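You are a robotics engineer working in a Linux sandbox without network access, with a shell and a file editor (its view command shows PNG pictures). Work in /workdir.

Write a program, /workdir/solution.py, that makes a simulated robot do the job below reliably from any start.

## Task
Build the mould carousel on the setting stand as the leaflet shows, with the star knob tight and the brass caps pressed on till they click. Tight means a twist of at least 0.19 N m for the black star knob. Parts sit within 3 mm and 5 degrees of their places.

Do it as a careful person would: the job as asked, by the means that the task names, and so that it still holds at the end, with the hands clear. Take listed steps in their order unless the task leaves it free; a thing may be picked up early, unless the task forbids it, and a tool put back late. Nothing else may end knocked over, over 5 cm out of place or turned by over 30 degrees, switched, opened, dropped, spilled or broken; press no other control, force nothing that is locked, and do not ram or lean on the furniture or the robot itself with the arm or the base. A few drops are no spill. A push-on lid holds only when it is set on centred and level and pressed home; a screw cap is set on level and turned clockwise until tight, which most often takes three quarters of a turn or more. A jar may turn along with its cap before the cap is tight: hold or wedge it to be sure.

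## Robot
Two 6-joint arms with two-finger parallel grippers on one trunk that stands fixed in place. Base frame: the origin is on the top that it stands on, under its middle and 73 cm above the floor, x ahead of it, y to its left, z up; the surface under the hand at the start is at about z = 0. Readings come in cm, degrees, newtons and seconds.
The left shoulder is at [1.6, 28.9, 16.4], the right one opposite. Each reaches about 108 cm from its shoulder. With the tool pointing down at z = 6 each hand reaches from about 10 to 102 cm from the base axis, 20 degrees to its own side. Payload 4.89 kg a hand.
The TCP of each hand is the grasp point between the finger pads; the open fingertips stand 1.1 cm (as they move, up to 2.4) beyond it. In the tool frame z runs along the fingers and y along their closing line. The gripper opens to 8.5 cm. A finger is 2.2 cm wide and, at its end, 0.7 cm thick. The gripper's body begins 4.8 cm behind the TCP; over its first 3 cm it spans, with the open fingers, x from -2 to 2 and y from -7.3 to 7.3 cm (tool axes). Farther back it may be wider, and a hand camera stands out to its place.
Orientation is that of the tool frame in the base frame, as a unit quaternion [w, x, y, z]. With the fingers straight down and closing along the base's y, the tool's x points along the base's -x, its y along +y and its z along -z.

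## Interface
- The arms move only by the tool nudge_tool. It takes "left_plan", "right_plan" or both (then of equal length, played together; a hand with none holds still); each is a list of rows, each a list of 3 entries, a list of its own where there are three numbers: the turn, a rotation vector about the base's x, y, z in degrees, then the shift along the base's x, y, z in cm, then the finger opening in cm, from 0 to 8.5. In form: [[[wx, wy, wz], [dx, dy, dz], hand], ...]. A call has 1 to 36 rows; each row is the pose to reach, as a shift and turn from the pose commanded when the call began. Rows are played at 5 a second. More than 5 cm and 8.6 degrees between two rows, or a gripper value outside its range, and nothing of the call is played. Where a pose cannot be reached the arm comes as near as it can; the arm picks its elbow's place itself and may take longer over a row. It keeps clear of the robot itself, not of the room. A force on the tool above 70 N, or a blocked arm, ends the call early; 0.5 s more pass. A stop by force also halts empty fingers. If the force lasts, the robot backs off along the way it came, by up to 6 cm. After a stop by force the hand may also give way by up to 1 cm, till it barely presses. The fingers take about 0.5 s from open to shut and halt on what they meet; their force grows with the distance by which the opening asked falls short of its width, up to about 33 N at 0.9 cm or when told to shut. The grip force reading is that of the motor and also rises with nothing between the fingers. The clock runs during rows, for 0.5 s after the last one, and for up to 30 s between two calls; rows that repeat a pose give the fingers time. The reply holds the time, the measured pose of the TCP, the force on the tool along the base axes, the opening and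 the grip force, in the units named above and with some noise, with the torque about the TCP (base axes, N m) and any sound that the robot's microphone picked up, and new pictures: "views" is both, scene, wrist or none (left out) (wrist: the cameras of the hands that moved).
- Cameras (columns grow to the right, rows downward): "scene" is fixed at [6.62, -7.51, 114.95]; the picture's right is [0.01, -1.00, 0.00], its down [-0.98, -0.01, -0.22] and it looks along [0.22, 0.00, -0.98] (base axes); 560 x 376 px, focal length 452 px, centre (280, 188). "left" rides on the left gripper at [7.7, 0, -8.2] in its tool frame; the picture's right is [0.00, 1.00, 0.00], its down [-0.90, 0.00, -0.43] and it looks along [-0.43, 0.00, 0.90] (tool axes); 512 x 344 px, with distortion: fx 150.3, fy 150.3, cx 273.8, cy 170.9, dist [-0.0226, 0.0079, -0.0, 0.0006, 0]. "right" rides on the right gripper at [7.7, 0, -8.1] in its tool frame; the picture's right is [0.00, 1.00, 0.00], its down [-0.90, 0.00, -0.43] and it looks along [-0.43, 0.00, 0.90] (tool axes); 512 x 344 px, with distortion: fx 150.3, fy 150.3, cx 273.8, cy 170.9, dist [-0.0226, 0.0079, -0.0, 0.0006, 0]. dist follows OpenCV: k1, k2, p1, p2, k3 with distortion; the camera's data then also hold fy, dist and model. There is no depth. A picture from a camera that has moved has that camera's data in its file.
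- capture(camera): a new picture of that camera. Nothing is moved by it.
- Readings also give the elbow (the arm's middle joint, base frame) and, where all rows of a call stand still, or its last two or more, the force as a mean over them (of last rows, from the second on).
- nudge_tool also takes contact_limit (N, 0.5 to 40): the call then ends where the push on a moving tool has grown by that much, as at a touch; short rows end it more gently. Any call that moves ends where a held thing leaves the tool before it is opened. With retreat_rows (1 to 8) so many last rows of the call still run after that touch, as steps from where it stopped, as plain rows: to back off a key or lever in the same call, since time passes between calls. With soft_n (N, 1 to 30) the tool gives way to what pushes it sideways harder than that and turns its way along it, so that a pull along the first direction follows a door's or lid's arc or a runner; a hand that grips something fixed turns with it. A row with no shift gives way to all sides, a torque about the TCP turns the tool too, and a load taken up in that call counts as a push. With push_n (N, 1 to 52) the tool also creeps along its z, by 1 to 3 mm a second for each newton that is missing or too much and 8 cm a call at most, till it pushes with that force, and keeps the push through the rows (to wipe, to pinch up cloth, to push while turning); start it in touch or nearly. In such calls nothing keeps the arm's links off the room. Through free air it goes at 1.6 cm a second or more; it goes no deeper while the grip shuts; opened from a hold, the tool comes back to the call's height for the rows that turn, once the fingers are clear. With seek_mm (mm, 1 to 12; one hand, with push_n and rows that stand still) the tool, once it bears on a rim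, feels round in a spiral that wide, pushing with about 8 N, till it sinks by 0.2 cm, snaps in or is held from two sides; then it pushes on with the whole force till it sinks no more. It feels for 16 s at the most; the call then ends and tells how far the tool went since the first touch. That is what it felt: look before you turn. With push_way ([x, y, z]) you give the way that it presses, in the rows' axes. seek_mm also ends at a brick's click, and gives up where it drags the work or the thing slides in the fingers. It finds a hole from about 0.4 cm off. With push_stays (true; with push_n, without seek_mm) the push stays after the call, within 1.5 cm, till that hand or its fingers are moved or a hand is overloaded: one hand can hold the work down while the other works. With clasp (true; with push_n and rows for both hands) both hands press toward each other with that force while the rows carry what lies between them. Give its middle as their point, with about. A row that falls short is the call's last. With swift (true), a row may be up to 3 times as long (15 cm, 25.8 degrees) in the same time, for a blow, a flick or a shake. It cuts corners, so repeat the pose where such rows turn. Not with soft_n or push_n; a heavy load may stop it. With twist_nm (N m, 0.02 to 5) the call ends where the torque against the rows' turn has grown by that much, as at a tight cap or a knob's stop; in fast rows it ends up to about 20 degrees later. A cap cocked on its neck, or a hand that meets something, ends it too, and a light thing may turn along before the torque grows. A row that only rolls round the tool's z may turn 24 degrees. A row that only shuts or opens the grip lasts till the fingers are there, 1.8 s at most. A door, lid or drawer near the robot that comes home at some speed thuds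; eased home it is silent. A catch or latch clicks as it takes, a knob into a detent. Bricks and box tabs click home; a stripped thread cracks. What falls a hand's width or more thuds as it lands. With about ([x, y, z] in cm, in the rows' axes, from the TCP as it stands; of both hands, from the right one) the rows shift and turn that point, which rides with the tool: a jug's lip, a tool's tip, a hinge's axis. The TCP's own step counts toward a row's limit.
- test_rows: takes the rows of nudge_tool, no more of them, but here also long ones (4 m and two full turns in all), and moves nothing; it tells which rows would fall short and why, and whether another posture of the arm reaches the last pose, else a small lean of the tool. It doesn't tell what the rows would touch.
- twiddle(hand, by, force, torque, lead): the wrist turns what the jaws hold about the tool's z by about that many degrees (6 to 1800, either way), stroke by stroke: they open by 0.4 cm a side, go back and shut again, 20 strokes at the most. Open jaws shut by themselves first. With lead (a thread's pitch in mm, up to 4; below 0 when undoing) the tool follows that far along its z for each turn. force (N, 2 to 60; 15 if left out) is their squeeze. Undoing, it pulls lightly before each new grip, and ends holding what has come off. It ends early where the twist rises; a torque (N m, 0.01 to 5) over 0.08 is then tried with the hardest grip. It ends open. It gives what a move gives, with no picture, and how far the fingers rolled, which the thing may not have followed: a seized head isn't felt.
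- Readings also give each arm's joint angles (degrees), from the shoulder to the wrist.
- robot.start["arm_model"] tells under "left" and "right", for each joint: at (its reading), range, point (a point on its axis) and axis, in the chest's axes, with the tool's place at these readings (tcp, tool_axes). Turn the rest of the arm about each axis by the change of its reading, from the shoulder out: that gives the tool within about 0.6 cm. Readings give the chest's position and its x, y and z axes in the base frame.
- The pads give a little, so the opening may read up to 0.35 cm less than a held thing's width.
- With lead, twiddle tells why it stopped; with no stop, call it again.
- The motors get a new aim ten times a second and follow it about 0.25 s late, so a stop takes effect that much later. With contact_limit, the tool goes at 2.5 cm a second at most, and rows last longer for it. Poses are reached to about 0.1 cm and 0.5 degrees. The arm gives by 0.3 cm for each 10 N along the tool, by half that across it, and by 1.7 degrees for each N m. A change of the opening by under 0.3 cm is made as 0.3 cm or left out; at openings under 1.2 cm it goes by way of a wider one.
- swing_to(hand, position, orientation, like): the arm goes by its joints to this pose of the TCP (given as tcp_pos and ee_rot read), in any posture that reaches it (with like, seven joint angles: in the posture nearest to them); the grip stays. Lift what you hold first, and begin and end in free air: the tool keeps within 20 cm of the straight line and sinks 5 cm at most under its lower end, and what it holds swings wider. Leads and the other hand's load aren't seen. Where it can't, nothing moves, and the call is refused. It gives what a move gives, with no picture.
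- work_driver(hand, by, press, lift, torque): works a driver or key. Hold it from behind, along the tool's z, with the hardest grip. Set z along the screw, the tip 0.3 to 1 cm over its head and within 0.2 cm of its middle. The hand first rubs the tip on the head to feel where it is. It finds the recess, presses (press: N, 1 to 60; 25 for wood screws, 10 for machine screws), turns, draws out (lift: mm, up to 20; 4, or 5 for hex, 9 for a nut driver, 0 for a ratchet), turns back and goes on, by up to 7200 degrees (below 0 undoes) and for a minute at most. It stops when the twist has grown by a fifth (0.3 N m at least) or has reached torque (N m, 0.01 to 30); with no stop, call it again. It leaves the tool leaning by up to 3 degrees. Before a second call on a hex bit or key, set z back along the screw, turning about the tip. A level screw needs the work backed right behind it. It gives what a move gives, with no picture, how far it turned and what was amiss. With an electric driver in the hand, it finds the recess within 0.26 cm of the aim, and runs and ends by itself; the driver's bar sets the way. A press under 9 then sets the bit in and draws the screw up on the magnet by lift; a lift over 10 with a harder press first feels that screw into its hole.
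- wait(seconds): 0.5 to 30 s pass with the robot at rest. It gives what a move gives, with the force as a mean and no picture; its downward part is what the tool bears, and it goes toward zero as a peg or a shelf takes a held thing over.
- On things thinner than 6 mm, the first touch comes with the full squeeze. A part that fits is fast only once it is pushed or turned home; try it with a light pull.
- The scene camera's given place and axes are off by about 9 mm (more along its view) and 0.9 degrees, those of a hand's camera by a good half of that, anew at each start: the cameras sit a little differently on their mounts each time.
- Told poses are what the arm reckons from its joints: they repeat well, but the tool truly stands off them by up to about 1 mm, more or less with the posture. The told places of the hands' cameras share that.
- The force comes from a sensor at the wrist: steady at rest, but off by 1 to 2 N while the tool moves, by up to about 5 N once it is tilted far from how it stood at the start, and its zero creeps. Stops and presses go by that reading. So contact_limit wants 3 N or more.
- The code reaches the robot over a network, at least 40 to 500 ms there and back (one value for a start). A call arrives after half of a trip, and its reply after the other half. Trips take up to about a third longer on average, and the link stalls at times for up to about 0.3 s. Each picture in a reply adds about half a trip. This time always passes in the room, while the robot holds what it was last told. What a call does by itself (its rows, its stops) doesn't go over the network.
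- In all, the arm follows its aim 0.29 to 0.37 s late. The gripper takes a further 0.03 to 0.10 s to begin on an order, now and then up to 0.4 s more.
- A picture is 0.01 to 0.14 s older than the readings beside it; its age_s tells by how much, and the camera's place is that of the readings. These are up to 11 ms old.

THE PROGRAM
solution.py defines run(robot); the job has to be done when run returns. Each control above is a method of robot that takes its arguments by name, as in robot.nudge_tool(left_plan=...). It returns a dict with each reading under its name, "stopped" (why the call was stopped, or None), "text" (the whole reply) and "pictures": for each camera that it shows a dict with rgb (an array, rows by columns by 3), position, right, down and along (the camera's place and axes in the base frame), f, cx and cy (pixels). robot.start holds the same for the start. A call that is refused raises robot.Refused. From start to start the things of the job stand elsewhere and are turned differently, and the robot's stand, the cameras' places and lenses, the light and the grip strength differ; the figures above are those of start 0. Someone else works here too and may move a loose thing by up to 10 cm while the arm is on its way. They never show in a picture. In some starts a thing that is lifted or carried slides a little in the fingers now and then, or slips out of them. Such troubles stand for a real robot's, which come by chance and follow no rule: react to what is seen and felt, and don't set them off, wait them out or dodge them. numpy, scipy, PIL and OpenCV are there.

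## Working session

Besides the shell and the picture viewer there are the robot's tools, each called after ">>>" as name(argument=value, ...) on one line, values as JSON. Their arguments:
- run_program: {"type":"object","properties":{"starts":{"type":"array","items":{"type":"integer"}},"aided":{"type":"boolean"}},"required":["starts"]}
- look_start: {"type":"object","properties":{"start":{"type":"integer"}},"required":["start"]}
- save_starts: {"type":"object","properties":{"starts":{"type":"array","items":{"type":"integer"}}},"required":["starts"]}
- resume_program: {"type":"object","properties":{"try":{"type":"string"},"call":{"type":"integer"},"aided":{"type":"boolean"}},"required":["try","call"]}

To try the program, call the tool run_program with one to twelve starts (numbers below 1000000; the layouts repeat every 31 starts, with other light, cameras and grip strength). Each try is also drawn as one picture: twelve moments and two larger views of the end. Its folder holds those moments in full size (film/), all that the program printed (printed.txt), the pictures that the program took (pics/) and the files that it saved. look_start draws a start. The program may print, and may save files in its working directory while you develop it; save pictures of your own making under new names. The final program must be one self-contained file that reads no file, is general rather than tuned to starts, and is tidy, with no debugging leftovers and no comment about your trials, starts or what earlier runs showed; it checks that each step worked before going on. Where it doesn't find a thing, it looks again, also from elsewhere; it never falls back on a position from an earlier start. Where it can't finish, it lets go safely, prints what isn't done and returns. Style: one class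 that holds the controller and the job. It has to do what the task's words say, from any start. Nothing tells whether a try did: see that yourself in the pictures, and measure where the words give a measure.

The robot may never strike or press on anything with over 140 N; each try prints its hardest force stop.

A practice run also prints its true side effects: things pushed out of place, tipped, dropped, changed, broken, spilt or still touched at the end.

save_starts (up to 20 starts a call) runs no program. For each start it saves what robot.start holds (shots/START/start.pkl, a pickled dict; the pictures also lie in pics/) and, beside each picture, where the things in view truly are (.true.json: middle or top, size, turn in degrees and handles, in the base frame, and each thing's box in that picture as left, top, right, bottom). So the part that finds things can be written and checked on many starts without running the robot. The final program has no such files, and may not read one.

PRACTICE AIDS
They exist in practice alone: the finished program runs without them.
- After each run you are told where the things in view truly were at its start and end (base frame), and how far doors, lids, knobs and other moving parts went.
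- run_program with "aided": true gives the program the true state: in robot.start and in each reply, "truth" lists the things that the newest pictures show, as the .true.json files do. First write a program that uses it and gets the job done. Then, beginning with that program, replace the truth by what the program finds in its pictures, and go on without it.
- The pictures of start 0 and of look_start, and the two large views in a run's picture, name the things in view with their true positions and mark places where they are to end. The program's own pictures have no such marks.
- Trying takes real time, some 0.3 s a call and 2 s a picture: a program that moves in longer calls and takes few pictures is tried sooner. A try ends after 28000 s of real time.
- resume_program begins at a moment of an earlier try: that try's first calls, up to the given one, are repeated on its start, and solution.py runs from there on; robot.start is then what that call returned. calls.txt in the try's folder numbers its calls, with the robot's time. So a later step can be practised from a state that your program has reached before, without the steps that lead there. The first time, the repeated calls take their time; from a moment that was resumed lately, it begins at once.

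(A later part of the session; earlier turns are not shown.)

```bash
cd /workdir && cat src/f_see.py
```

```text
    # ------------------------------------------------------------------ outlines

    @classmethod
    @cache
    def outline(cls, kind):
        """Points, tangents (anticlockwise from above) and roles of a thing's edges, in its own frame."""
        def loop(radius, z, role, count, centre=np.zeros(3), dip=0.0):
            angles = np.arange(count) * 360 / count + np.array([[0], [0.01]])
            radii = radius - dip * (1 + np.cos(np.radians(6 * angles))) / 2
            here, onward = centre + z * UP + radii[..., None] * cls.heading(angles)
            return here, onward - here, np.full(count, role)

        def polygon(corners, role, count):
            shares = np.linspace(0.04, 0.96, count)[:, None]
            sides = list(zip(corners, np.roll(corners, -1, 0)))
            return (np.vstack([a + shares * (b - a) for a, b in sides]),
                    np.repeat([b - a for a, b in sides], count, 0), np.full(4 * count, role))

        part = PARTS.get(kind)
        if kind == "leaflet":
            slope = np.radians(LEAFLET_SLOPE)
            rise = LEAFLET_LENGTH * np.array([np.cos(slope), 0, np.sin(slope)])
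            half = np.array([0, LEAFLET_WIDTH / 2, 0])
            loops = [polygon(np.array([half, -half, rise - half, rise + half]), MARK, 30)]
        elif kind == "stand":
            corners = part.foot * cls.heading(np.arange(45, 360, 90.0))
            loops = [polygon(corners + part.height * UP, TOP_EDGE, 14), polygon(corners, BOTTOM_EDGE, 7),
                     loop(DISC_RADIUS, DISC_TOP, MARK, 48)]
        elif kind == "plate":
            loops = [loop(part.top, part.height, TOP_EDGE, 72), loop(part.foot, 0, BOTTOM_EDGE, 24),
                     loop(0.95, HUB_HEIGHT, MARK, 16)]
            loops += [loop(0.33, part.height, MARK, 16, INDEX_CIRCLE * cls.heading(a)) for a in FIFTHS + 36]
        elif kind == "knob":
            loops = [loop(part.top, KNOB_RIM, TOP_EDGE, 72, dip=KNOB_DIP),
                     loop(part.foot, KNOB_UNDERSIDE, BOTTOM_EDGE, 72, dip=KNOB_DIP),
                     loop(KNOB_HUB, 0, BOTTOM_EDGE, 36), loop(STUD_RADIUS, 0, UNDER_MARK, 12)]
        else:
            loops = [loop(part.top, CAP_RIM if kind == "cap" else part.height, TOP_EDGE, 48),
                     loop(part.foot - 0.06, 0.08, BOTTOM_EDGE, 32), loop(part.bore or CAP_SOCKET, 0, UNDER_MARK, 20)]
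            if part.bore:
                loops.append(loop(part.bore, part.height, MARK, 24 if part.bore > 0.5 else 12))
        points, tangents, roles = (np.concatenate(column) for column in zip(*loops))
        return points, tangents / np.linalg.norm(tangents, axis=1, keepdims=True), roles

    def flanks(self, foot, radius, flare, heights, eye):
        """Points and tangents of the two lines that bound an upright cone or rod, as seen from eye."""
        x, y, z = eye - foot
        cosine = (radius - flare * z) / max(np.hypot(x, y), 1e-6)
        sides = [-1, 1] if abs(cosine) < 1 else []
        angles = np.arctan2(y, x) + np.repeat(sides, len(heights)) * np.arccos(np.clip(cosine, -1, 1))
        outward = self.heading(np.degrees(angles))
        tangents = UP - flare * outward
        return foot + radius * outward + np.tile(heights, len(sides))[:, None] * tangents, tangents

    def visible_edges(self, kind, eye):
        """Points, tangents, roles and silhouette flags of the edges that face an eye, in the thing's own frame."""
        if kind == "carousel":
            pieces = [self.visible_edges("plate", eye)]
            for thing in self.fitted:
                if thing.pin is not None:
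                    offset = (PIN_CIRCLE * self.heading(FIFTHS[thing.pin])
                              + (PARTS[thing.kind].seat - PARTS["plate"].seat) * UP)
                    points, *rest = self.visible_edges(thing.kind, eye - offset)
                    pieces.append((points + offset, *rest))
            return [np.concatenate(column) for column in zip(*pieces)]
        part = PARTS.get(kind)
        flare = (part.foot - part.top) / part.height if kind == "cup" else 0.0
        points, tangents, roles = self.outline(kind)
        side = ((np.cross(tangents, UP) + flare * UP) * (eye - points)).sum(1) > 0
        face = (eye[2] > points[:, 2]) == np.isin(roles, (TOP_EDGE, MARK))
        rim = np.isin(roles, (TOP_EDGE, BOTTOM_EDGE))
        shown = face | (side & rim) | (kind == "leaflet")
        pieces = [(points[shown], tangents[shown], roles[shown], (rim & (face != side))[shown])]
        rods = []
        if kind == "plate":
            rods = [(foot, PIN_RADIUS, np.arange(0.8, 5, 0.6)) for foot in PIN_CIRCLE * self.heading(FIFTHS)]
        elif kind in ("sleeve", "cup", "cap"):
            rods = [(np.zeros(3), part.foot, np.arange(0.25, part.height - 0.2, 0.3))]
        elif kind == "knob":
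            rods = [(np.zeros(3), KNOB_HUB, np.arange(0.15, KNOB_UNDERSIDE, 0.15)),
                    (np.zeros(3), part.foot - 0.05, np.arange(KNOB_UNDERSIDE + 0.15, KNOB_RIM, 0.2))]
        for foot, radius, heights in rods:
            points, tangents = self.flanks(foot, radius, flare, heights, eye)
            pieces.append((points, tangents, np.full(len(points), FLANK), np.full(len(points), kind != "plate")))
        points, *rest = (np.concatenate(column) for column in zip(*pieces))
        shown = np.ones(len(points), bool)
        if kind == "knob" and eye[2] > KNOB_RIM:
            under = np.maximum(KNOB_UNDERSIDE - points[:, 2:], 0) / (eye[2] - points[:, 2:])
            shown = (under[:, 0] == 0) | (np.hypot(*(points + under * (eye - points)).T[:2]) > part.foot)
        return [column[shown] for column in (points, *rest)]

    def trace(self, picture, kind, place, axes):
        """The edges that a picture can show of a thing at this pose: own points, pixels, outward normals."""
        own, tangents, roles, silhouette = self.visible_edges(kind, (self.camera_pose(picture)[0] - place) @ axes)
        points = place + own @ axes.T
        pixels = self.project(picture, points)
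        along = self.project(picture, points + 0.01 * tangents @ axes.T) - pixels
        normals = along[:, ::-1] * [-1, 1] / (np.linalg.norm(along, axis=1, keepdims=True) + 1e-9)
        normals *= np.sign((normals * (pixels - self.project(picture, points.mean(0)))).sum(1, keepdims=True))
        shown = self.sample(picture.clear, pixels) > 0.5
        return SimpleNamespace(own=own[shown], pixels=pixels[shown], normals=normals[shown],
                               silhouette=silhouette[shown], roles=roles[shown], share=shown.mean())

    def edge_strength(self, picture, pixels, normals, reach=0.7):
        """How sharply the colour changes across these edge points, from 0 to 1."""
        inner, outer = (self.sample(picture.tone, pixels + side * reach * normals) for side in (-1, 1))
        step = np.linalg.norm(inner - outer, axis=-1)
        return step / (step + 2.0)

    def fit(self, pictures, kind, place, axes, moves):
        """The pose near the given one whose outline lies best on the pictures' edges.

        Each row of moves is a shift and a turn: the largest change that is tried in that way.
        """
        moves = np.array(moves, float)
        ticks = {1: 21, 2: 11, 3: 9, 4: 7}[len(moves)]
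        grid = np.stack(np.meshgrid(*[np.linspace(-1, 1, ticks)] * len(moves)), -1).reshape(-1, len(moves))
        for _ in range(9):
            changes = grid @ moves
            places, frames = place + changes[:, :3], self.turn(changes[:, 3:]) @ axes
            score, widest = -1e-6 * np.abs(grid).sum(1), 0.0
            for picture in pictures:
                edges = self.trace(picture, kind, place, axes)
                if len(edges.own) < 8:
                    continue
                pixels = self.project(picture, places[:, None] + edges.own @ frames.transpose(0, 2, 1))
                across = np.abs(((pixels - edges.pixels) * edges.normals).sum(-1))
                stride = np.median(across.max(0)) / (ticks - 1)
                score += self.edge_strength(picture, pixels, edges.normals, np.clip(stride, 0.7, 6)).sum(1)
                widest = max(widest, stride)
            place, axes = places[score.argmax()], frames[score.argmax()]
            if widest < 0.04:
                break
            moves *= 2.8 / (ticks - 1)
        return place, axes

    def fit_resting(self, pictures, kind, place, yaw, span, swing=0.0, tilt=0):
        """Place and yaw of a thing at this tilt, searched within span and swing."""
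        axes = self.frame(yaw, tilt)
        lever = PARTS[kind].height / 2 * axes[:, 2] if tilt else np.zeros(3)
        moves = [[span, 0, 0, 0, 0, 0], [0, span, 0, 0, 0, 0]]
        if swing:
            moves.append([*np.cross(lever, np.radians(swing) * UP), 0, 0, swing])
        place, axes = self.fit(pictures, kind, place, axes, moves)
        return place, self.yaw_of(axes)

    @staticmethod
    def coloured(picture, kind):
        low_green, high_green, low_blue, high_blue = PARTS[kind].colour
        return ((picture.green > low_green) & (picture.green < high_green)
                & (picture.blue > low_blue) & (picture.blue < high_blue))

    def face(self, thing):
        """Points on a thing's top face, or within its body when it has fallen."""
        part = PARTS[thing.kind]
        own = (part.height * (0.7 if thing.tilt else 1) * UP
               + (part.top + part.bore) / 2 * self.heading(np.arange(0, 360, 20.0)))
        return thing.place + own @ self.frame(thing.yaw, thing.tilt).T

    def looks_like(self, picture, thing, expected, lost=False):
        """Whether the picture shows this thing; an expected one, or a lost one by the stand, may be hemmed in."""
        kind, part, place, axes = thing.kind, PARTS[thing.kind], thing.place, self.frame(thing.yaw, thing.tilt)
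        by_stand = (expected or lost) and np.hypot(*(place - self.stand.place)[:2]) < PARTS["plate"].foot + 1.5
        edges = self.trace(picture, kind, place, axes)
        if edges.share < (0.6 if expected else 0.8):
            return False
        pixels, normals = edges.pixels[edges.silhouette], edges.normals[edges.silhouette]
        colour = self.coloured(picture, kind)
        band = max(2.8, 0.3 * picture.focal[0] / np.linalg.norm(place - self.camera_pose(picture)[0]))
        face, around = self.project(picture, self.face(thing)), pixels + band * normals
        bright = picture.tone.mean(2)
        if expected:
            colour |= picture.rgb.max(2) > GLARE
        if kind == "knob" or (expected and thing.tilt):
            colour |= bright < (0.86 if expected else 0.75) * np.median(self.sample(bright, around))
        if not (self.sample(colour, face).mean() > (0.5 if expected else 0.7)
                and self.sample(colour, pixels - 1.5 * normals).mean() > (0.35 if expected else 0.5)
                and (by_stand or self.sample(picture.table, around).mean() > (0.25 if expected else 0.55))
                and self.sample(colour, around).mean() < (0.6 if expected else 0.3)
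                and np.median(self.edge_strength(picture, pixels, normals)) > 0.17):
            return False
        shade = np.log(np.median(self.sample(bright, pixels - 1.5 * normals))
                       / np.median(self.sample(bright, pixels + 2 * band * normals)))
        if thing.tilt:
            return kind != "knob" or shade < -0.08
        middle = self.project(picture, place + part.height * UP + 0.1 * self.heading(FIFTHS))
        hole = np.log(np.median(self.sample(bright, face)) / self.sample(bright, middle).mean())
        if kind == "knob":
            lobed = self.match(picture, kind, place, axes, TOP_EDGE) - self.match(
                picture, kind, place, self.frame(thing.yaw + 30), TOP_EDGE)
            return shade < -0.08 and (expected or hole < 0.08) and lobed > 0.075
        if part.bore:
            dark = hole > 0.04 or kind == "collar" or self.sample(colour, middle).mean() < 0.6
            return dark and self.match(picture, kind, place, axes, MARK) > 0.2
        return {"plate": shade > 0.05, "stand": shade < 0.05}.get(kind, True)

    def likeness(self, pictures, thing):
        """How well a thing's outline, the table just outside it and a cap's dark socket agree with the pictures."""
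        total, axes = 0.0, self.frame(thing.yaw, thing.tilt)
        for picture in pictures:
            edges = self.trace(picture, thing.kind, thing.place, axes)
            if edges.silhouette.any():
                pixels, normals = edges.pixels[edges.silhouette], edges.normals[edges.silhouette]
                outside, inside = (self.sample(picture.table, pixels + side * normals).mean() for side in (2, -2))
                total += self.edge_strength(picture, edges.pixels, edges.normals).mean() + 0.3 * (outside - inside)
            sight = thing.place - self.camera_pose(picture)[0]
            if thing.kind == "cap" and edges.share > 0.8 and sight @ axes[:, 2] > 0.12 * np.linalg.norm(sight):
                rings = thing.place + np.multiply.outer([0.2, 0.75], self.heading(np.arange(0, 360, 30.0))) @ axes.T
                socket, face = self.sample(picture.tone.mean(2), self.project(picture, rings))
                total += np.clip(np.log(np.median(face) / np.quantile(socket, 0.25)) - 0.03, -0.1, 0.2)
        return total

    def match(self, picture, kind, place, axes, role):
        """The mean strength of the picture's edges under these edges of a thing."""
        edges = self.trace(picture, kind, place, axes)
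        strength = self.edge_strength(picture, edges.pixels, edges.normals)[edges.roles == role]
        return strength.mean() if len(strength) else 0.0

    def spot(self, picture, kinds, lost=()):
        """The things of these kinds that the picture shows; lost kinds may have fallen over or lie on the plate."""
        lens = self.camera_pose(picture)[0]
        reach = min(1.2 * lens[2] + 10, 50)
        found = []

        def worth_a_look(kind, spot):
            return (np.linalg.norm(spot[:2] - lens[:2]) < reach - 4 and not self.hidden(picture, spot, kind)
                    and all(one.kind != kind or np.linalg.norm(self.middle(one) - spot) > 2 for one in found))

        for kind in kinds:
            for thing in self.loose:
                if thing.kind == kind and thing.votes > 1 and worth_a_look(kind, self.middle(thing)):
                    seen = self.settle([picture], kind, self.middle(thing), thing.tilt, [thing.yaw])
                    if self.looks_like(picture, seen, np.linalg.norm(seen.place - thing.place) < 0.6):
                        found.append(seen)
            spots = self.patches(picture, kind, 0.0, reach)
            if kind in lost:
                spots = self.by_the_stand(picture, kind, spots, reach)
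            for spot in spots:
                if worth_a_look(kind, spot):
                    part = PARTS[kind]
                    parallax = (part.foot - 0.65 * part.height) * (lens - spot) * [1, 1, 0] / (lens - spot)[2]
                    fits = [self.settle([picture], kind, spot + parallax * (0 < tilt < 180), tilt)
                            for tilt in [0, *(FALLEN.get(kind, ()) if kind in lost else ())]]
                    fits = [seen for seen in fits if self.looks_like(picture, seen, False, kind in lost)]
                    found += sorted(fits, key=lambda seen: -self.likeness([picture], seen))[:1]
        for seen in found:
            seen.picture, seen.distance = picture, np.linalg.norm(seen.place - lens)
        return found

    def patches(self, picture, kind, level, reach):
        """The spots at this level over which the picture shows a patch of this part's colour and size."""
        part, lens, cell = PARTS[kind], self.camera_pose(picture)[0], 0.25
        xs = np.arange(max(lens[0] - reach, -8), min(lens[0] + reach, self.back_wall + 3), cell)
        ys = np.arange(max(lens[1] - reach, self.side_wall - 3), lens[1] + reach, cell)
        ground = np.stack(np.broadcast_arrays(xs[:, None], ys, level), -1)
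        colour = self.sample(self.coloured(picture, kind) & picture.clear,
                             self.project(picture, ground + 0.65 * part.height * UP))
        radius = part.top + 0.7 if kind == "stand" else (part.foot + part.top) / 2
        half = int((radius + 1.2) / cell)
        away = cell * np.hypot(*np.mgrid[-half:half + 1, -half:half + 1])
        body = (away < 0.9 * radius) & (away > max(part.bore if part.height < 2 else 0, radius - 2.5))
        around = (away > radius + 0.4) & (away < radius + 1.2)
        response = cv2.filter2D(colour, -1, body / body.sum() - around / around.sum(), borderType=cv2.BORDER_CONSTANT)
        return ground[(response == ndimage.maximum_filter(response, 15)) & (response > 0.4)]

    def by_the_stand(self, picture, kind, spots, reach):
        """Adds the patches on the stand's foot, and on its disc or the fitted plate, to those on the table."""
        part = PARTS[kind]
        level, radius = (PARTS["ring"].seat, PARTS["plate"].foot) if self.plate() else (DISC_TOP, DISC_RADIUS)
        low, high = (self.patches(picture, kind, height, reach) for height in (PARTS["stand"].height, level))
        spots = np.vstack([spots[self.foot_distance(spots) > 0], low[self.foot_distance(low) <= 0],
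                           high[np.hypot(*(high - self.stand.place).T[:2]) < radius]])
        gaps = [self.post_distance(spots + 0.6 * part.height * UP, *post) for post in self.posts(self.loose)]
        return spots[np.min(gaps, 0) > 0.3 * min(part.foot, part.height)]

    def settle(self, pictures, kind, spot, tilt=0, yaws=range(0, 360, 40)):
        """The thing of this kind and tilt that fits the pictures best, with its middle about over spot."""
        lying, fits = 0 < tilt < 180, []
        for yaw in yaws if lying else [0.0]:
            place = self.foot_for(kind, spot, yaw, tilt)
            span = 0.5 + 0.15 * PARTS[kind].height + 0.6 * (kind == "stand")
            swing = 22 if lying else {"knob": 30, "stand": 45}.get(kind, 0)
            if kind == "plate":
                place = self.fit_resting(pictures, kind, place, yaw, 1.5)[0]
                yaw = self.yaw_of(self.fit(pictures, kind, place, np.eye(3), [[0, 0, 0, 0, 0, 36]])[1])
                span, swing = 0.2, 3
            place, yaw = self.fit_resting(pictures, kind, place, yaw, span, swing, tilt)
            fits.append(SimpleNamespace(kind=kind, place=place, yaw=yaw, tilt=tilt))
        return max(fits, key=lambda seen: self.likeness(pictures, seen)) if lying else fits[0]

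    def hidden(self, picture, place, kind):
        """Whether the leaflet or the carousel is between the camera and this place."""
        lens = self.camera_pose(picture)[0]
        sight = np.linspace(place + PARTS[kind].height * UP, lens, 100)
        if self.leaflet is not None and (self.room_distance(sight) < 0).any():
            return True
        if self.stand is None:
            return False
        return any((self.post_distance(sight, *post) < 0).any() for post in self.posts(self.loose) if post[2] > 1)
```

```bash
cd /workdir && cat src/g_world.py
```

```text
    # ------------------------------------------------------------------ what stands where

    @staticmethod
    def group(sightings, within):
        """Sorts sightings into lists that each show one thing, the nearest sighting first."""
        groups = []
        for sighting in sorted(sightings, key=lambda one: one.distance):
            for group in groups:
                if group[0].kind == sighting.kind and np.linalg.norm(group[0].place - sighting.place) < within:
                    group.append(sighting)
                    break
            else:
                groups.append([sighting])
        return groups

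    def calibrate(self, hand, sightings):
        """Finds how a camera sits on its mount, from the same parts seen in many of its pictures."""
        sightings = [one for one in sightings if one.picture.camera == hand]
        for within in (2.6, 1.2, 0.6):
            for one in sightings:
                one.pixel = self.project(one.picture, one.place + PARTS[one.kind].height * UP)
            groups = [group for group in self.group(sightings, within)
                      if len(group) > 1 and PARTS[group[0].kind].bore]
            heights = [PARTS[group[0].kind].height for group in groups]

            def misfit(values):
                tops = np.column_stack([values[6:].reshape(-1, 2), heights])
                return np.concatenate([0.3 * values[:6]] + [
                    self.project(one.picture, top, values[:6]) - one.pixel
                    for group, top in zip(groups, tops) for one in group])

            first = np.concatenate([self.mount[hand]] + [group[0].place[:2] for group in groups])
            self.mount[hand] = least_squares(misfit, first, loss="cauchy", f_scale=within / 3, max_nfev=20).x[:6]
            for one in sightings:
                place = self.back_project(one.picture, one.pixel, PARTS[one.kind].height)[0] * [1, 1, 0]
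                one.place = self.fit_resting([one.picture], one.kind, place, one.yaw, 0.25)[0]

    def find_leaflet(self, pictures):
        """Place and yaw of the leaflet that leans behind the stand, or None."""
        slope = np.radians(LEAFLET_SLOPE)
        rise = np.array([np.cos(slope), 0, np.sin(slope)])
        half = LEAFLET_WIDTH / 2
        rim = np.array([[0, y, 0] for y in np.linspace(-half + 1, half - 1, 12)]
                       + [length * rise + [0, y, 0] for y in (-half, half) for length in np.arange(2, 24, 4)])
        inward = np.array([rise] * 12 + [[0, 1, 0]] * 6 + [[0, -1, 0]] * 6)
        x, y, yaw = (v.ravel() for v in np.meshgrid(
            np.arange(6, 30, 1.0), np.arange(-16, 17, 1.0), np.arange(-15, 16, 3.0)))
        places, frames = self.stand.place + np.column_stack([x, y, 0 * x]), self.turn(yaw[:, None] * UP)
        score = 0.0
        for picture in pictures:
            paper = ~picture.table & picture.clear & (picture.tone.mean(2) > np.median(picture.tone))
            inner, outer = (self.project(picture, places[:, None] + (rim + side * inward) @ frames.transpose(0, 2, 1))
                            for side in (1.0, -1.0))
            score += (self.sample(paper, inner) * self.sample(picture.table, outer)).sum(1)
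        if score.max() < 20:
            return None
        place, yaw = self.fit_resting(pictures, "leaflet", places[score.argmax()], yaw[score.argmax()], 1.0, 3.0)
        return SimpleNamespace(place=place, yaw=yaw)

    def carve(self, picture):
        """Strikes out the space through which the picture shows the bare table."""
        points = self.unseen_origin + np.argwhere(self.unseen)
        rays = points - self.camera_pose(picture)[0]
        lengths = np.linalg.norm(rays, axis=1)
        bare = ndimage.binary_closing(picture.table, np.ones((2, 2))) & picture.clear
        gap = self.sample(ndimage.distance_transform_edt(bare), self.project(picture, points))
        self.unseen[self.unseen] = (gap < 1 + 0.55 * picture.focal[0] / lengths) | (rays[:, 2] > -0.35 * lengths)

    def map_clutter(self):
        """Whatever may stand on the table and is neither a part nor the stand, the leaflet or the robot."""
        ground = self.unseen_origin + np.insert(np.indices(self.unseen.shape[:2]), 2, 0, 0).transpose(1, 2, 0)
        known = [(*SHOULDER[:2] * MIRROR[hand][:2], 15) for hand in HANDS] + [(0, 0, 11)]
        known += [(*self.middle(thing)[:2], self.extent(thing)[0] + 1.8) for thing in self.loose + [self.stand]]
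        self.unseen[self.room_distance(ground) < 2.5] = False
        for x, y, radius in known:
            self.unseen[np.hypot(ground[..., 0] - x, ground[..., 1] - y) < radius] = False
        self.unseen = np.logical_and.accumulate(self.unseen, axis=2)
        self.clutter = cKDTree(np.vstack([self.unseen_origin + np.argwhere(self.unseen), -99 * UP]))

    def amid_fixtures(self, thing):
        """Whether a thing is where the survey showed neither the table nor a part, and so is likely no part."""
        footprint = self.middle(thing) + np.multiply.outer([0.8, 1.7], self.heading(np.arange(0, 360, 30.0)))
        return self.sample(self.fixtures.T, (footprint - self.unseen_origin)[..., :2]).mean() > 0.65

    def posts(self, ignore=()):
        """Upright cylinders (x, y, radius, bottom, top) that cover the parts and the stand above its foot."""
        x, y, _ = self.stand.place
        index_pin = self.stand.place + INDEX_CIRCLE * self.heading(self.stand.index)
        posts = [(x, y, DISC_RADIUS, 0, DISC_TOP), (x, y, SPINDLE_RADIUS, 0, SPINDLE_TOP),
                 (x, y, STUD_RADIUS, 0, STUD_TOP), (*index_pin[:2], 0.25, 0, INDEX_TOP)]
        for thing in self.loose + self.fitted:
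            if any(thing is other for other in ignore):
                continue
            x, y, bottom = self.middle(thing)
            radius, height = self.extent(thing)
            if thing.kind == "cup" and not thing.tilt:
                posts.append((x, y, (radius + PARTS["cup"].top) / 2, bottom, bottom + height))
                height /= 2
            posts.append((x, y, radius, bottom, bottom + height))
            if thing.kind == "plate":
                posts.append((x, y, HUB_RADIUS, bottom, bottom + HUB_HEIGHT))
                posts += [(*pin[:2], PIN_RADIUS, bottom, bottom + PIN_HEIGHT)
                          for pin in thing.place + PIN_CIRCLE * self.heading(thing.yaw + FIFTHS)]
        return posts

    def by_plate(self, thing):
        """Whether a loose part is on or under the fitted plate."""
        away = np.hypot(*(self.middle(thing) - self.stand.place)[:2])
        return self.plate() is not None and away < PARTS["plate"].foot + self.extent(thing)[0]

    def overhung(self, thing):
        return self.by_plate(thing) and self.middle(thing)[2] < PARTS["plate"].seat

    def notice(self, picture, lost=()):
        """Brings the list of loose parts up to date with a picture; gives the parts that it shows."""
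        shown = []
        kinds = [kind for kind in COUNTS if sum(thing.kind == kind for thing in self.fitted) < COUNTS[kind]]
        for seen in self.spot(picture, kinds, lost):
            if self.amid_fixtures(seen) and (seen.tilt or seen.kind not in self.overlooked):
                continue
            near = [thing for thing in self.loose if thing.kind == seen.kind
                    and np.linalg.norm(self.middle(thing) - self.middle(seen)) < 1.6 * PARTS[thing.kind].foot]
            thing = near[0] if near else SimpleNamespace(kind=seen.kind, votes=0, tilt=None)
            if not near:
                self.loose.append(thing)
            if thing.tilt != seen.tilt or thing.votes <= 0:
                thing.tilt, thing.distance, thing.doubtful = seen.tilt, np.inf, True
            if (seen.distance < max(thing.distance, 22)
                    or np.linalg.norm(thing.place - seen.place) > 0.025 * seen.distance):
                thing.place, thing.yaw, thing.distance = seen.place, seen.yaw, seen.distance
            thing.votes = max(thing.votes, 0) + (2 if seen.distance < 27 else 1)
            shown.append(thing)
        self.loose = [thing for thing in self.loose
                      if any(thing is other for other in shown) or not self.gone(picture, thing)]
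        self.map_clutter()
        return shown

    def gone(self, picture, thing):
        """Whether the picture shows bare table where this part was."""
        return self.sample(picture.table & picture.clear, self.project(picture, self.face(thing))).mean() > 0.6

    def find_index_pin(self, pictures):
        """The direction from the spindle to the red pin, which stands square to the stand's foot."""
        angles = self.stand.yaw + np.arange(0, 360, 45.0)
        points = (self.stand.place + INDEX_CIRCLE * self.heading(angles)[:, None]
                  + np.linspace(DISC_TOP + 0.4, INDEX_TOP - 0.2, 5)[:, None] * UP)
        redness = sum(self.sample(-(picture.green + picture.blue / 2) * picture.clear,
                                  self.project(picture, points)).mean(1) for picture in pictures)
        return angles[redness.argmax()]

    def gather(self, sightings):
        """Takes the stand and the loose parts from the sightings of many pictures."""
        things = [SimpleNamespace(kind=group[0].kind, place=np.median([one.place for one in group[:5]], 0),
                                  yaw=group[0].yaw, tilt=0, distance=group[0].distance, votes=len(group),
                                  doubtful=len(group) < 3)
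                  for group in self.group(sightings, 1.5)]
        things.sort(key=lambda thing: -thing.votes)
        self.loose = []
        for thing in things:
            if thing.kind == "stand":
                self.stand = self.stand or SimpleNamespace(**vars(thing), index=0.0)
            elif self.missing(thing.kind) > 0:
                if all(np.linalg.norm(thing.place - other.place) > 2.2 for other in self.loose):
                    self.loose.append(thing)

    def missing(self, kind):
        return COUNTS[kind] - sum(thing.kind == kind and thing.votes > 0 for thing in self.loose + self.fitted)

    def survey(self):
        """Looks over the whole table from above, then at the stand from close by with each hand."""
        pictures = [self.prepare(hand, self.robot.start["pictures"][hand]) for hand in HANDS]
        self.find_walls(pictures)
        sightings = []
        for shift, turn in ((0, 0), (6, 120), (-6, 240)):
            for hand, x, from_wall, yaw in SURVEY_VIEWS:
                y = self.side_wall + from_wall if from_wall else SHOULDER[1] + 14
                picture = self.go_and_look(hand, [x + shift, y + shift], yaw + turn, UNSURVEYED_HEIGHT + 5)
                if picture:
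                    pictures.append(picture)
                    sightings += self.spot(picture, PARTS)
            for hand in HANDS:
                self.calibrate(hand, sightings)
            self.gather(sightings)
            if self.stand:
                break
        else:
            raise Setback("the setting stand was not found")
        self.find_walls(pictures)
        self.leaflet = self.find_leaflet(pictures[2:])
        self.unseen_origin = np.array([-2, self.side_wall + 1, 0.6])
        self.unseen = np.ones((int(self.back_wall + 2), int(90 - self.side_wall), int(UNSURVEYED_HEIGHT)), bool)
        for picture in pictures:
            self.carve(picture)
        self.map_clutter()
        close = {}
        for hand in HANDS:
            close[hand] = self.circle(hand, self.stand.place, STUD_TOP + 6)
            sightings += [one for picture in close[hand] for one in self.spot(picture, COUNTS)]
            self.calibrate(hand, sightings)
        self.gather(sightings)
        for hand in HANDS:
            self.spindle[hand], self.stand.yaw = self.fit_resting(
                close[hand], "stand", self.stand.place, self.stand.yaw, 0.6, 3.0)
        self.stand.place = np.mean(list(self.spindle.values()), 0)
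        self.stand.index = self.find_index_pin(close["left"] + close["right"])
        self.map_clutter()
        self.fixtures = self.unseen[..., 0].copy()
        self.overlooked = {kind for kind in COUNTS if self.missing(kind) > 0}

    def circle(self, hand, spot, height):
        """Pictures of a spot from three sides, so that the camera's errors cancel."""
        pictures = [self.go_and_look(hand, spot, yaw, height) for yaw in (-120, 0, 120)]
        return [picture for picture in pictures if picture]

    def looker(self, spot):
        """The hand that is best placed to look at a spot."""
        axes = self.tool(np.arange(0, 360, 45.0))

        def cost(hand):
            over_it = self.joints_for(hand, np.tile([*spot[:2], 18], (len(axes), 1)), axes)
            return (12 * self.parked(hand) + 30 * (self.clearance(hand, over_it, 8.5).max() < 1)
                    + abs(np.linalg.norm(spot[:2] - (SHOULDER * MIRROR[hand])[:2]) - 55))

        return min(HANDS, key=cost)

    def examine(self, thing):
        """Finds from three sides whether a part is there, and whether it stands, lies or is upside down."""
        kind, spot = thing.kind, self.middle(thing)
        pictures = self.circle(self.looker(spot), spot, spot[2] + PARTS[kind].hold + self.rise(kind) + 5)
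        pictures = [picture for picture in pictures if not self.hidden(picture, spot, kind)
                    and self.sample(picture.clear, self.project(picture, spot + UP)) > 0.5]
        for _ in range(2):
            fits = [self.settle(pictures, kind, spot, tilt) for tilt in [0, *FALLEN.get(kind, ())]]
            best = max(fits, key=lambda seen: self.likeness(pictures, seen))
            if np.linalg.norm(self.middle(best) - spot) < 0.6:
                break
            spot = self.middle(best)
        agreeing = sum(self.looks_like(picture, best, not self.amid_fixtures(best)) for picture in pictures)
        vars(thing).update(vars(best), distance=20.0, doubtful=False, votes=4 * (2 * agreeing >= max(len(pictures), 1)))
        self.note("examined", kind, thing.place, thing.yaw, thing.tilt, agreeing, len(pictures), np.array([self.likeness(pictures, seen) for seen in fits]))

    def settle_doubts(self):
        """Examines the doubtful parts, as long as some of their kind are not accounted for."""
        for thing in sorted(self.loose, key=lambda one: -one.votes):
            if thing.doubtful and COUNTS[thing.kind] > sum(
                    one.kind == thing.kind and one.votes > 0 and not one.doubtful for one in self.loose + self.fitted):
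                if self.overhung(thing):
                    thing.doubtful = False
                else:
                    self.examine(thing)
        sure = [thing for thing in self.loose if thing.votes > 0 and not thing.doubtful]
        self.loose = sure + [thing for thing in self.loose if not self.by_plate(thing) and all(
            np.linalg.norm(self.middle(thing) - self.middle(one)) > self.extent(one)[0] + 1 for one in sure)]

    def search(self, kind, near):
        """Looks round a place, under the plate and all over the table, till one more part of this kind is known."""
        missing = self.missing(kind)
        xs, ys = np.arange(8, self.back_wall, 24), np.arange(self.side_wall + 12, self.stand.place[1] + 55, 24)
        spots = np.stack(np.meshgrid(xs, ys), -1).reshape(-1, 2)
        views = [(spot, self.random.uniform(0, 360), 21) for spot in spots]
        views += [(self.stand.place[:2] + 19 * self.heading(angle)[:2], angle + self.random.choice([-115, 115]), 10)
                  for angle in np.arange(0, 360, 60) + self.random.uniform(0, 60)]
        views.sort(key=lambda view: np.linalg.norm(view[0] - near[:2]))
        first = self.random.uniform(0, 120)
        for spot, yaw, height in [(near[:2], first + turn, 21) for turn in (0, 120, 240)] + views:
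            picture = self.go_and_look(self.looker(spot), spot, yaw, height)
            if picture:
                self.carve(picture)
                self.notice(picture, [kind])
            missing = max(missing, self.missing(kind))
            if self.missing(kind) < missing:
                return
        self.overlooked.add(kind)
```

```bash
cd /workdir && cat src/h_pick.py
```

```text
    # ------------------------------------------------------------------ taking and carrying

    def load_spheres(self, hand):
        """Spheres in the tool frame that cover what the hand holds, or None."""
        if self.held is None or self.held.hand != hand:
            return None
        part = PARTS[self.held.thing.kind]
        size = min(max(part.height / 2, 0.7), 1.2)
        rim = (part.foot - 0.7 * size) * self.heading(np.linspace(0, 360, int(4 * part.foot) + 1)[1:])
        centres = np.vstack([rim + z * UP for z in np.arange(0.6 * size, part.height + 0.1, 1.4 * size)])
        if self.held.thing.kind == "plate":
            centres = np.vstack([centres, 0.45 * rim + 0.4 * UP]
                                + [PIN_CIRCLE * self.heading(FIFTHS) + z * UP for z in (2.5, 4.5, 6.5)])
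        return np.column_stack([self.held.offset + centres @ self.held.axes.T, np.full(len(centres), size)])

    def grip_point(self, kind, axes):
        """Where a part's foot lies in the tool frame when it is taken standing, with these tool axes."""
        part, lean = PARTS[kind], axes[..., 2, 0]
        along = -FINGER_HALF_WIDTH * np.clip(1.5 * lean, -0.8, 0.8)
        drop = part.hold + np.abs(lean) * (FINGER_HALF_WIDTH - np.abs(along))
        tip = np.stack([along, 0 * along, self.fingertip(part.width) + 0 * along], -1)
        onward = np.cross(axes[..., :, 1], UP) * np.sign(lean)[..., None]
        deeper = 0.3 * min(part.height, 3) * lean[..., None] ** 2 * np.einsum("...ij,...i->...j", axes, onward)
        return tip - drop[..., None] * axes[..., 2, :] + deeper

    def turning_point(self, kind, tilts, pitches):
        """Where a fallen part's foot lies in the tool frame, for fingers that clear the table at both tilts."""
        angles = np.radians(np.stack(pitches, -1))
        ups = np.stack([np.sin(angles), -np.cos(angles)], -1)
        heights = (ups[..., 1] * self.fingertip(PARTS[kind].width) - FINGER_HALF_WIDTH * np.abs(ups[..., 0])
                   + [np.subtract(*self.posture(kind, tilt)) for tilt in tilts])
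        return np.insert(np.linalg.solve(ups, heights[..., None])[..., 0], 1, 0.0, axis=-1)

    @staticmethod
    def rise(kind):
        """How far over its grip the hand looks at a part."""
        return (PIN_HEIGHT if kind == "plate" else PARTS[kind].height) - PARTS[kind].hold + 3.5

    def rate(self, hand, tcp, axes, opening, shifts, ignore):
        """The cost of rows of poses from which the hand has to get to all these shifts; inf where it can't."""
        joints = self.joints_for(hand, tcp, axes)
        spare = np.where(np.isfinite(joints).all(1), 1.2, -1.0)
        for shift in shifts:
            free = spare > 0
            shifted = self.joints_for(hand, (tcp + shift)[free], axes[free])
            spare[free] = np.minimum(spare[free], self.clearance(hand, shifted, opening, ignore))
        stretch = np.maximum(0.6 - joints[:, 2], 0)
        return np.where(spare > 0, 3 * (1.2 - spare) + 0.3 * np.abs(joints[:, 5]) + 4 * stretch, np.inf)

    def failure_cost(self, tcp, axes):
        """The cost of rows of poses for the setbacks that the hand has had there; two rule a pose out."""
        count = sum((np.linalg.norm(tcp - failed_tcp, axis=1) < 3) & (np.abs(axes - failed_axes).max((1, 2)) < 0.5)
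                    for failed_tcp, failed_axes in self.failed_poses)
        return np.array([0, 9, np.inf])[np.minimum(count, 2)]

    def standing_grips(self, thing, pitches, period):
        """Rows of ways to take a standing part.

        Each has the tool's axes, the part's foot in the base frame and in the tool frame, the part's yaw,
        a cost, and the part's tilt and the tool's pitch at which the part is put down.
        """
        period = {"plate": 36, "knob": 60}.get(thing.kind, period)
        turns, pitches = (v.ravel() for v in np.meshgrid(np.arange(0, 360, period), pitches))
        axes = self.tool(thing.yaw + turns + 30 * (thing.kind == "knob"), pitches)
        return axes, thing.place, self.grip_point(thing.kind, axes), thing.yaw, np.abs(pitches) / 12, 0, pitches

    def turning_grips(self, thing, period):
        """Ways to take a fallen part so that a change of pitch stands it up, or lays it down if it is upside down."""
        kind, tilt, middling = thing.kind, thing.tilt, TURNING_PITCHES.mean()
        period = {"knob": 60}.get(kind, period) if tilt == 180 else 180
        turns, pitches = (v.ravel() for v in np.meshgrid(np.arange(0, 360, period), TURNING_PITCHES))
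        goal = min(FALLEN[kind]) if tilt == 180 else 0
        backward = pitches > middling if tilt == 180 or 180 not in FALLEN[kind] else turns == 0
        yaws = thing.yaw + turns + np.where(backward, 0, 180)
        after = pitches + np.where(backward, goal - tilt, tilt - goal)
        turnable = np.abs(after - middling) <= np.ptp(TURNING_PITCHES) / 2
        return (self.tool(thing.yaw + turns + 30 * (period == 60), pitches),
                self.foot_for(kind, self.middle(thing), yaws, tilt),
                self.turning_point(kind, (tilt, goal), (pitches, after)), yaws,
                np.abs(pitches + after - 2 * middling) / 24 + 6 * ~turnable,
                np.where(turnable, goal, tilt), np.where(turnable, after, pitches))

    def endwise_grips(self, thing):
        """Ways to take a lying part by its two ends, which serve only to move it."""
        height = PARTS[thing.kind].height
        turns, pitches = (v.ravel() for v in np.meshgrid([90, 270], TURNING_PITCHES))
        axes = self.tool(thing.yaw + turns, pitches)
        offsets = (self.fingertip(height) - 0.9) * UP - height / 2 * self.frame(thing.yaw, thing.tilt)[:, 2] @ axes
        return axes, thing.place, offsets, thing.yaw, 9 + np.abs(pitches) / 24, thing.tilt, pitches

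    def grips(self, thing, leaning):
        """Sets of ways to take a part, the usual ones first; there are none under the plate."""
        part = PARTS[thing.kind]
        if self.overhung(thing):
            return
        if not thing.tilt:
            yield self.standing_grips(thing, PITCHES if leaning else [0], 15)
            if leaning:
                yield self.standing_grips(thing, TURNING_PITCHES, 2.5)
        else:
            yield self.turning_grips(thing, 15)
            if thing.tilt == 180:
                yield self.turning_grips(thing, 2.5)
            elif abs(part.height - part.width) < 0.6:
                yield self.endwise_grips(thing)

    def best_grip(self, hand, thing, leaning, liked=None):
        """The best way for this hand to take a part; its cost is inf if there is none."""
        opening = PARTS[thing.kind].width + 2 * FINGER_GAP
        shifts = np.linspace(0.2 * UP, self.rise(thing.kind) * UP, 4)
        for axes, feet, offsets, yaws, costs, tilts, pitches in self.grips(thing, leaning):
            tcp = feet - np.einsum("nij,nj->ni", axes, offsets)
            costs = costs + self.failure_cost(tcp, axes) + self.rate(hand, tcp, axes, opening, shifts, [thing])
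            if liked is not None:
                costs -= 1.5 * (np.abs(axes - liked).max((1, 2)) < 0.1)
            best = costs.argmin()
            if np.isfinite(costs[best]):
                yaw, tilt, pitch = (v[best] for v in np.broadcast_arrays(yaws, tilts, pitches))
                return SimpleNamespace(cost=costs[best], tcp=tcp[best], axes=axes[best], offset=offsets[best],
                                       yaw=yaw, tilt=tilt, pitch=pitch)
        return SimpleNamespace(cost=np.inf)

    def take(self, hand, thing, leaning):
        """Looks at a part from close above, takes it and lifts it."""
        kind, width, lift, liked = thing.kind, PARTS[thing.kind].width, self.rise(thing.kind) * UP, None
        for _ in range(4):
            grip = self.best_grip(hand, thing, leaning, liked)
            if np.isinf(grip.cost):
                raise Setback(f"no room to take the {kind}")
            tcp, axes = self.pose(hand)
            over_it = np.linalg.norm(grip.tcp + lift - tcp) < 1.2 and np.abs(grip.axes - axes).max() < 0.1
            if over_it and liked is not None:
                break
            self.opening[hand] = width + 2 * FINGER_GAP
            self.last_seen, self.trying = thing.place, (grip.tcp, grip.axes)
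            self.travel(hand, grip.tcp + lift, grip.axes)
            if not any(thing is shown for shown in self.notice(self.take_picture(hand))) or thing.doubtful:
                thing.votes -= 4
                raise Setback(f"the {kind} is not where it was seen")
            if leaning and self.leeway and np.linalg.norm(thing.place - self.last_seen) < 0.3:
                break
            liked = grip.axes
        else:
            raise Setback(f"the {kind} does not keep its place")
        self.go(hand, grip.tcp + lift, grip.axes, 0.1)
        if self.lower(hand, self.pose(hand)[0][2] - grip.tcp[2]) and self.pose(hand)[0][2] > grip.tcp[2] + 0.2:
            self.slide(hand, lift)
            thing.votes -= 2
            raise Setback(f"the fingers met something on the way to the {kind}")
        if np.linalg.norm(self.pose(hand)[0] - grip.tcp) > 0.5:
            self.failed_poses.append(self.trying)
            raise Setback(f"the arm fell short of the {kind}")
        self.set_fingers(hand, width - 1.3)
        if not self.gripping(hand, kind):
            self.set_fingers(hand, width + 2 * FINGER_GAP)
            self.slide(hand, lift)
            thing.votes -= 2
            raise Setback(f"the fingers did not close on the {kind}")
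        picture = self.take_picture(hand)
        tcp, axes = self.pose(hand)
        place = np.append((tcp + axes @ grip.offset)[:2], thing.place[2])
        swing = 4.0 if kind in ("plate", "knob") and not thing.tilt else 0.0
        place, yaw = self.fit_resting([picture], kind, place, grip.yaw, 0.25, swing, thing.tilt)
        error = axes.T @ (place - tcp) - grip.offset
        self.held = SimpleNamespace(hand=hand, thing=thing, offset=grip.offset + error * [1, 0, 1], aside=error[1],
                                    axes=axes.T @ self.frame(yaw, thing.tilt), tilt=grip.tilt, pitch=grip.pitch,
                                    seating=None, propped=False)
        self.loose, self.trying = [other for other in self.loose if other is not thing], None
        if self.slide(hand, lift, step=2.0)["stopped"] or not self.gripping(hand, kind):
            raise Setback(f"the {kind} did not come up with the hand")

    def gripping(self, hand, kind):
        return -0.6 < self.readings[hand + "_gripper_width"] - PARTS[kind].width < 0.65

    def foot(self):
        """Where the held part's foot is."""
        tcp, axes = self.pose(self.held.hand)
        return tcp + axes @ self.held.offset

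    def check_hold(self):
        """Looks how far the held part has slid down in the fingers; gives a picture of what lies beyond it."""
        hand, kind = self.held.hand, self.held.thing.kind
        if not self.gripping(hand, kind):
            raise Setback(f"the {kind} has left the fingers")
        picture, part, axes = self.take_picture(hand), PARTS[kind], self.pose(hand)[1]
        place = self.foot() + self.held.aside * axes[:, 1]
        found = self.fit([picture], kind, place - 0.5 * UP, axes @ self.held.axes, [[0, 0, 0.8, 0, 0, 0]])[0]
        self.note("slip", kind, (place - found)[2], self.held.offset.copy(), self.held.aside)
        if (place - found)[2] > 0.12:
            self.held.offset += axes.T @ (found - place)
        rim = found + (part.foot + 0.15) * self.heading(np.arange(0, 360, 20.0))
        picture.clear &= ~self.covered(picture, np.vstack([rim, rim + part.height * UP]))
        return picture

    def let_go(self, lift):
        """Opens the fingers and rises; gives the part, at the place where it was left."""
        hand, thing = self.held.hand, self.held.thing
        thing.place, thing.yaw = self.foot(), self.yaw_of(self.pose(hand)[1] @ self.held.axes)
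        self.held = None
        self.set_fingers(hand, PARTS[thing.kind].width + 1.2)
        self.slide(hand, lift * UP, step=2.5)
        return thing

    def free_spots(self, kind, near):
        """Places on the table with room round them for a part and a hand, the nearest and roomiest first."""
        xs, ys = np.arange(14, self.back_wall - 10, 3.0), np.arange(self.side_wall + 12, 50, 3.0)
        spots = np.stack(np.broadcast_arrays(xs[:, None], ys, 0.0), -1).reshape(-1, 3)
        room = np.minimum(self.things_distance(spots + 0.3 * UP), self.room_distance(spots) - 4) - PARTS[kind].foot
        headroom = np.minimum(self.things_distance(spots + 12 * UP), self.room_distance(spots + 12 * UP))
        free = (room > 0.5) & (np.linalg.norm(spots - self.stand.place, axis=1) > CLEAR_RADIUS + 3)
        cost = (np.linalg.norm(spots - near, axis=1) - 6 * np.minimum(room, 5) - 5 * np.minimum(headroom, 11)
                + 60 * (room < 1.5))
        for blocked in self.blocked_spots:
            cost += 90 * (np.hypot(*(spots - blocked).T[:2]) < PARTS[kind].foot + 6)
        return spots[free][np.argsort(cost[free])]

    def best_landing(self, taker):
        """TCP and tool axes that put the held part on a free spot, if possible one where this hand can take it well."""
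        hand, kind, tilt = self.held.hand, self.held.thing.kind, self.held.tilt
        axes, landings = self.tool(np.arange(0, 360, 20.0), self.held.pitch), []
        for spot in self.free_spots(kind, self.foot() * [1, 1, 0])[:150]:
            place = spot + self.posture(kind, tilt)[0] * UP
            tcp = place - axes @ self.held.offset
            cost = self.rate(hand, tcp, axes, PARTS[kind].width + 1.2, (0.5 * UP, self.rise(kind) * UP), ())
            best = cost.argmin()
            if np.isfinite(cost[best]):
                there = SimpleNamespace(kind=kind, place=place, tilt=tilt, yaw=self.yaw_of(axes[best] @ self.held.axes))
                retaking = min(self.best_grip(taker, there, False).cost, 20)
                if cost[best] < 4 and retaking < 2:
                    return tcp[best], axes[best]
                landings.append((cost[best] + retaking, tcp[best], axes[best]))
        if not landings:
            raise Setback(f"no free spot for the {kind}")
        return min(landings, key=lambda landing: landing[0])[1:]

    def set_aside(self, taker):
        """Puts the held part on the table, as upright as the grip allows, where this hand can take it well."""
        hand, kind, tilt = self.held.hand, self.held.thing.kind, self.held.tilt
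        lift, rest = self.rise(kind), self.posture(kind, tilt)[0]
        tcp, axes = self.best_landing(taker)
        self.travel(hand, tcp + lift * UP, axes)
        self.lower(hand, self.foot()[2] - rest + 0.1)
        if not self.gripping(hand, kind):
            raise Setback(f"the {kind} has left the fingers")
        propped = self.foot()[2] > rest + 0.7
        if propped and not self.held.propped:
            self.held.propped = True
            self.blocked_spots.append(self.foot())
            self.slide(hand, lift * UP)
            raise Setback(f"something stands where the {kind} was to be put down")
        thing = self.let_go(lift)
        thing.place[2], thing.distance, thing.doubtful, thing.tilt = rest, np.inf, propped or bool(thing.tilt), tilt
        self.loose.append(thing)

    def huddle(self, thing):
        """A loose part and those that all but touch it."""
        return [other for other in self.loose if np.linalg.norm(self.middle(other) - self.middle(thing))
                < self.extent(thing)[0] + self.extent(other)[0] + 1.5]

    def best_shove(self, hand, thing):
        """The best way for this hand's shut fingers to push a part to a place with more room."""
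        middle, radius, touching = self.middle(thing), self.extent(thing)[0], self.huddle(thing)
        yaws, pitches, turns, lengths = (v.ravel() for v in np.meshgrid(
            np.arange(0, 360, 15), (-40, -20, 0, 20, 40, 55, 65, 72), (0, 70, 90, 110, 180, 250, 270, 290), (5, 9)))
        axes, ways = self.tool(yaws, pitches), self.heading(yaws + turns)
        along, lean = axes[:, :, 2], np.abs(axes[:, 2, :1])
        tips = middle - (radius + 1.7) * ways + 0.8 * along * [1, 1, 0] + (0.25 + FINGER_HALF_WIDTH * lean) * UP
        tcp, sweep, back = tips - self.fingertip(0) * along, (lengths[:, None] + 1) * ways, -7 * along
        track = middle + 0.4 * UP + np.linspace(0 * ways, lengths[:, None] * ways, 6)
        gaps = np.minimum(self.things_distance(track, touching), self.room_distance(track))
        ends = track[[0, -1]] * [1, 1, 0]
        before, room = np.min([*(self.things_distance(ends + z * UP, touching) for z in (0.4, 5.3, 12)),
                               self.room_distance(ends) - 4,
                               *(np.hypot(*(ends - SHOULDER * side).T[:2]).T - 18 for side in MIRROR.values())], 0)
        cost = (2 * np.maximum(8 - room, 0) + np.abs(pitches) / 40 + 1.5 * (turns % 180 == 0) + 0.2 * lengths
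                + self.failure_cost(tcp, axes))
        cost[(gaps.min(0) < min(gaps[0, 0], PARTS[thing.kind].foot) - 0.4) | (room < before + 1)] = np.inf
        coming = [share * back for share in (0, 0.33, 0.67, 1)]
        going = [share * sweep + out * back for share in (0.33, 0.67, 1) for out in (0, 0.5, 1)]
        for shifts, ignore in ((coming, ()), (going, touching)):
            left = np.isfinite(cost)
            cost[left] += self.rate(hand, tcp[left], axes[left], 0.0, [shift[left] for shift in shifts], ignore) / 2
        best = cost.argmin()
        return SimpleNamespace(cost=cost[best], hand=hand, thing=thing, tcp=tcp[best], axes=axes[best],
                               sweep=sweep[best], back=back[best])

    def shove(self, thing):
        """Pushes a part out of a place where it cannot be taken, and looks where it has got to."""
        huddle = [one for one in self.huddle(thing) if one.kind != "plate" or one is thing]
        plan = min((self.best_shove(hand, one) for one in huddle for hand in HANDS),
                   key=lambda one: one.cost + 6 * (one.thing is not thing))
        self.note("shove", thing.kind, self.middle(thing), plan.cost, plan.hand, self.middle(plan.thing), plan.sweep, plan.back)
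        self.last_seen = thing.place
        if np.isinf(plan.cost):
            thing.votes -= 4
            raise Setback(f"no room to take the {thing.kind}")
        self.failed_poses.append((plan.tcp, plan.axes))
        self.opening[plan.hand] = 0.0
        self.travel(plan.hand, plan.tcp + plan.back, plan.axes)
        self.go(plan.hand, plan.tcp + plan.back, plan.axes, 0.1)
        if not self.slide(plan.hand, -plan.back, step=0.4, contact_limit=6)["stopped"]:
            self.slide(plan.hand, plan.sweep, step=0.3, contact_limit=10)
        self.slide(plan.hand, plan.back - 0.05 * plan.sweep, step=1.5)
        self.loose = [other for other in self.loose if not any(other is one for one in huddle)]
        self.opening[plan.hand] = 8.5
        self.search(thing.kind, self.middle(thing) + plan.sweep)
```

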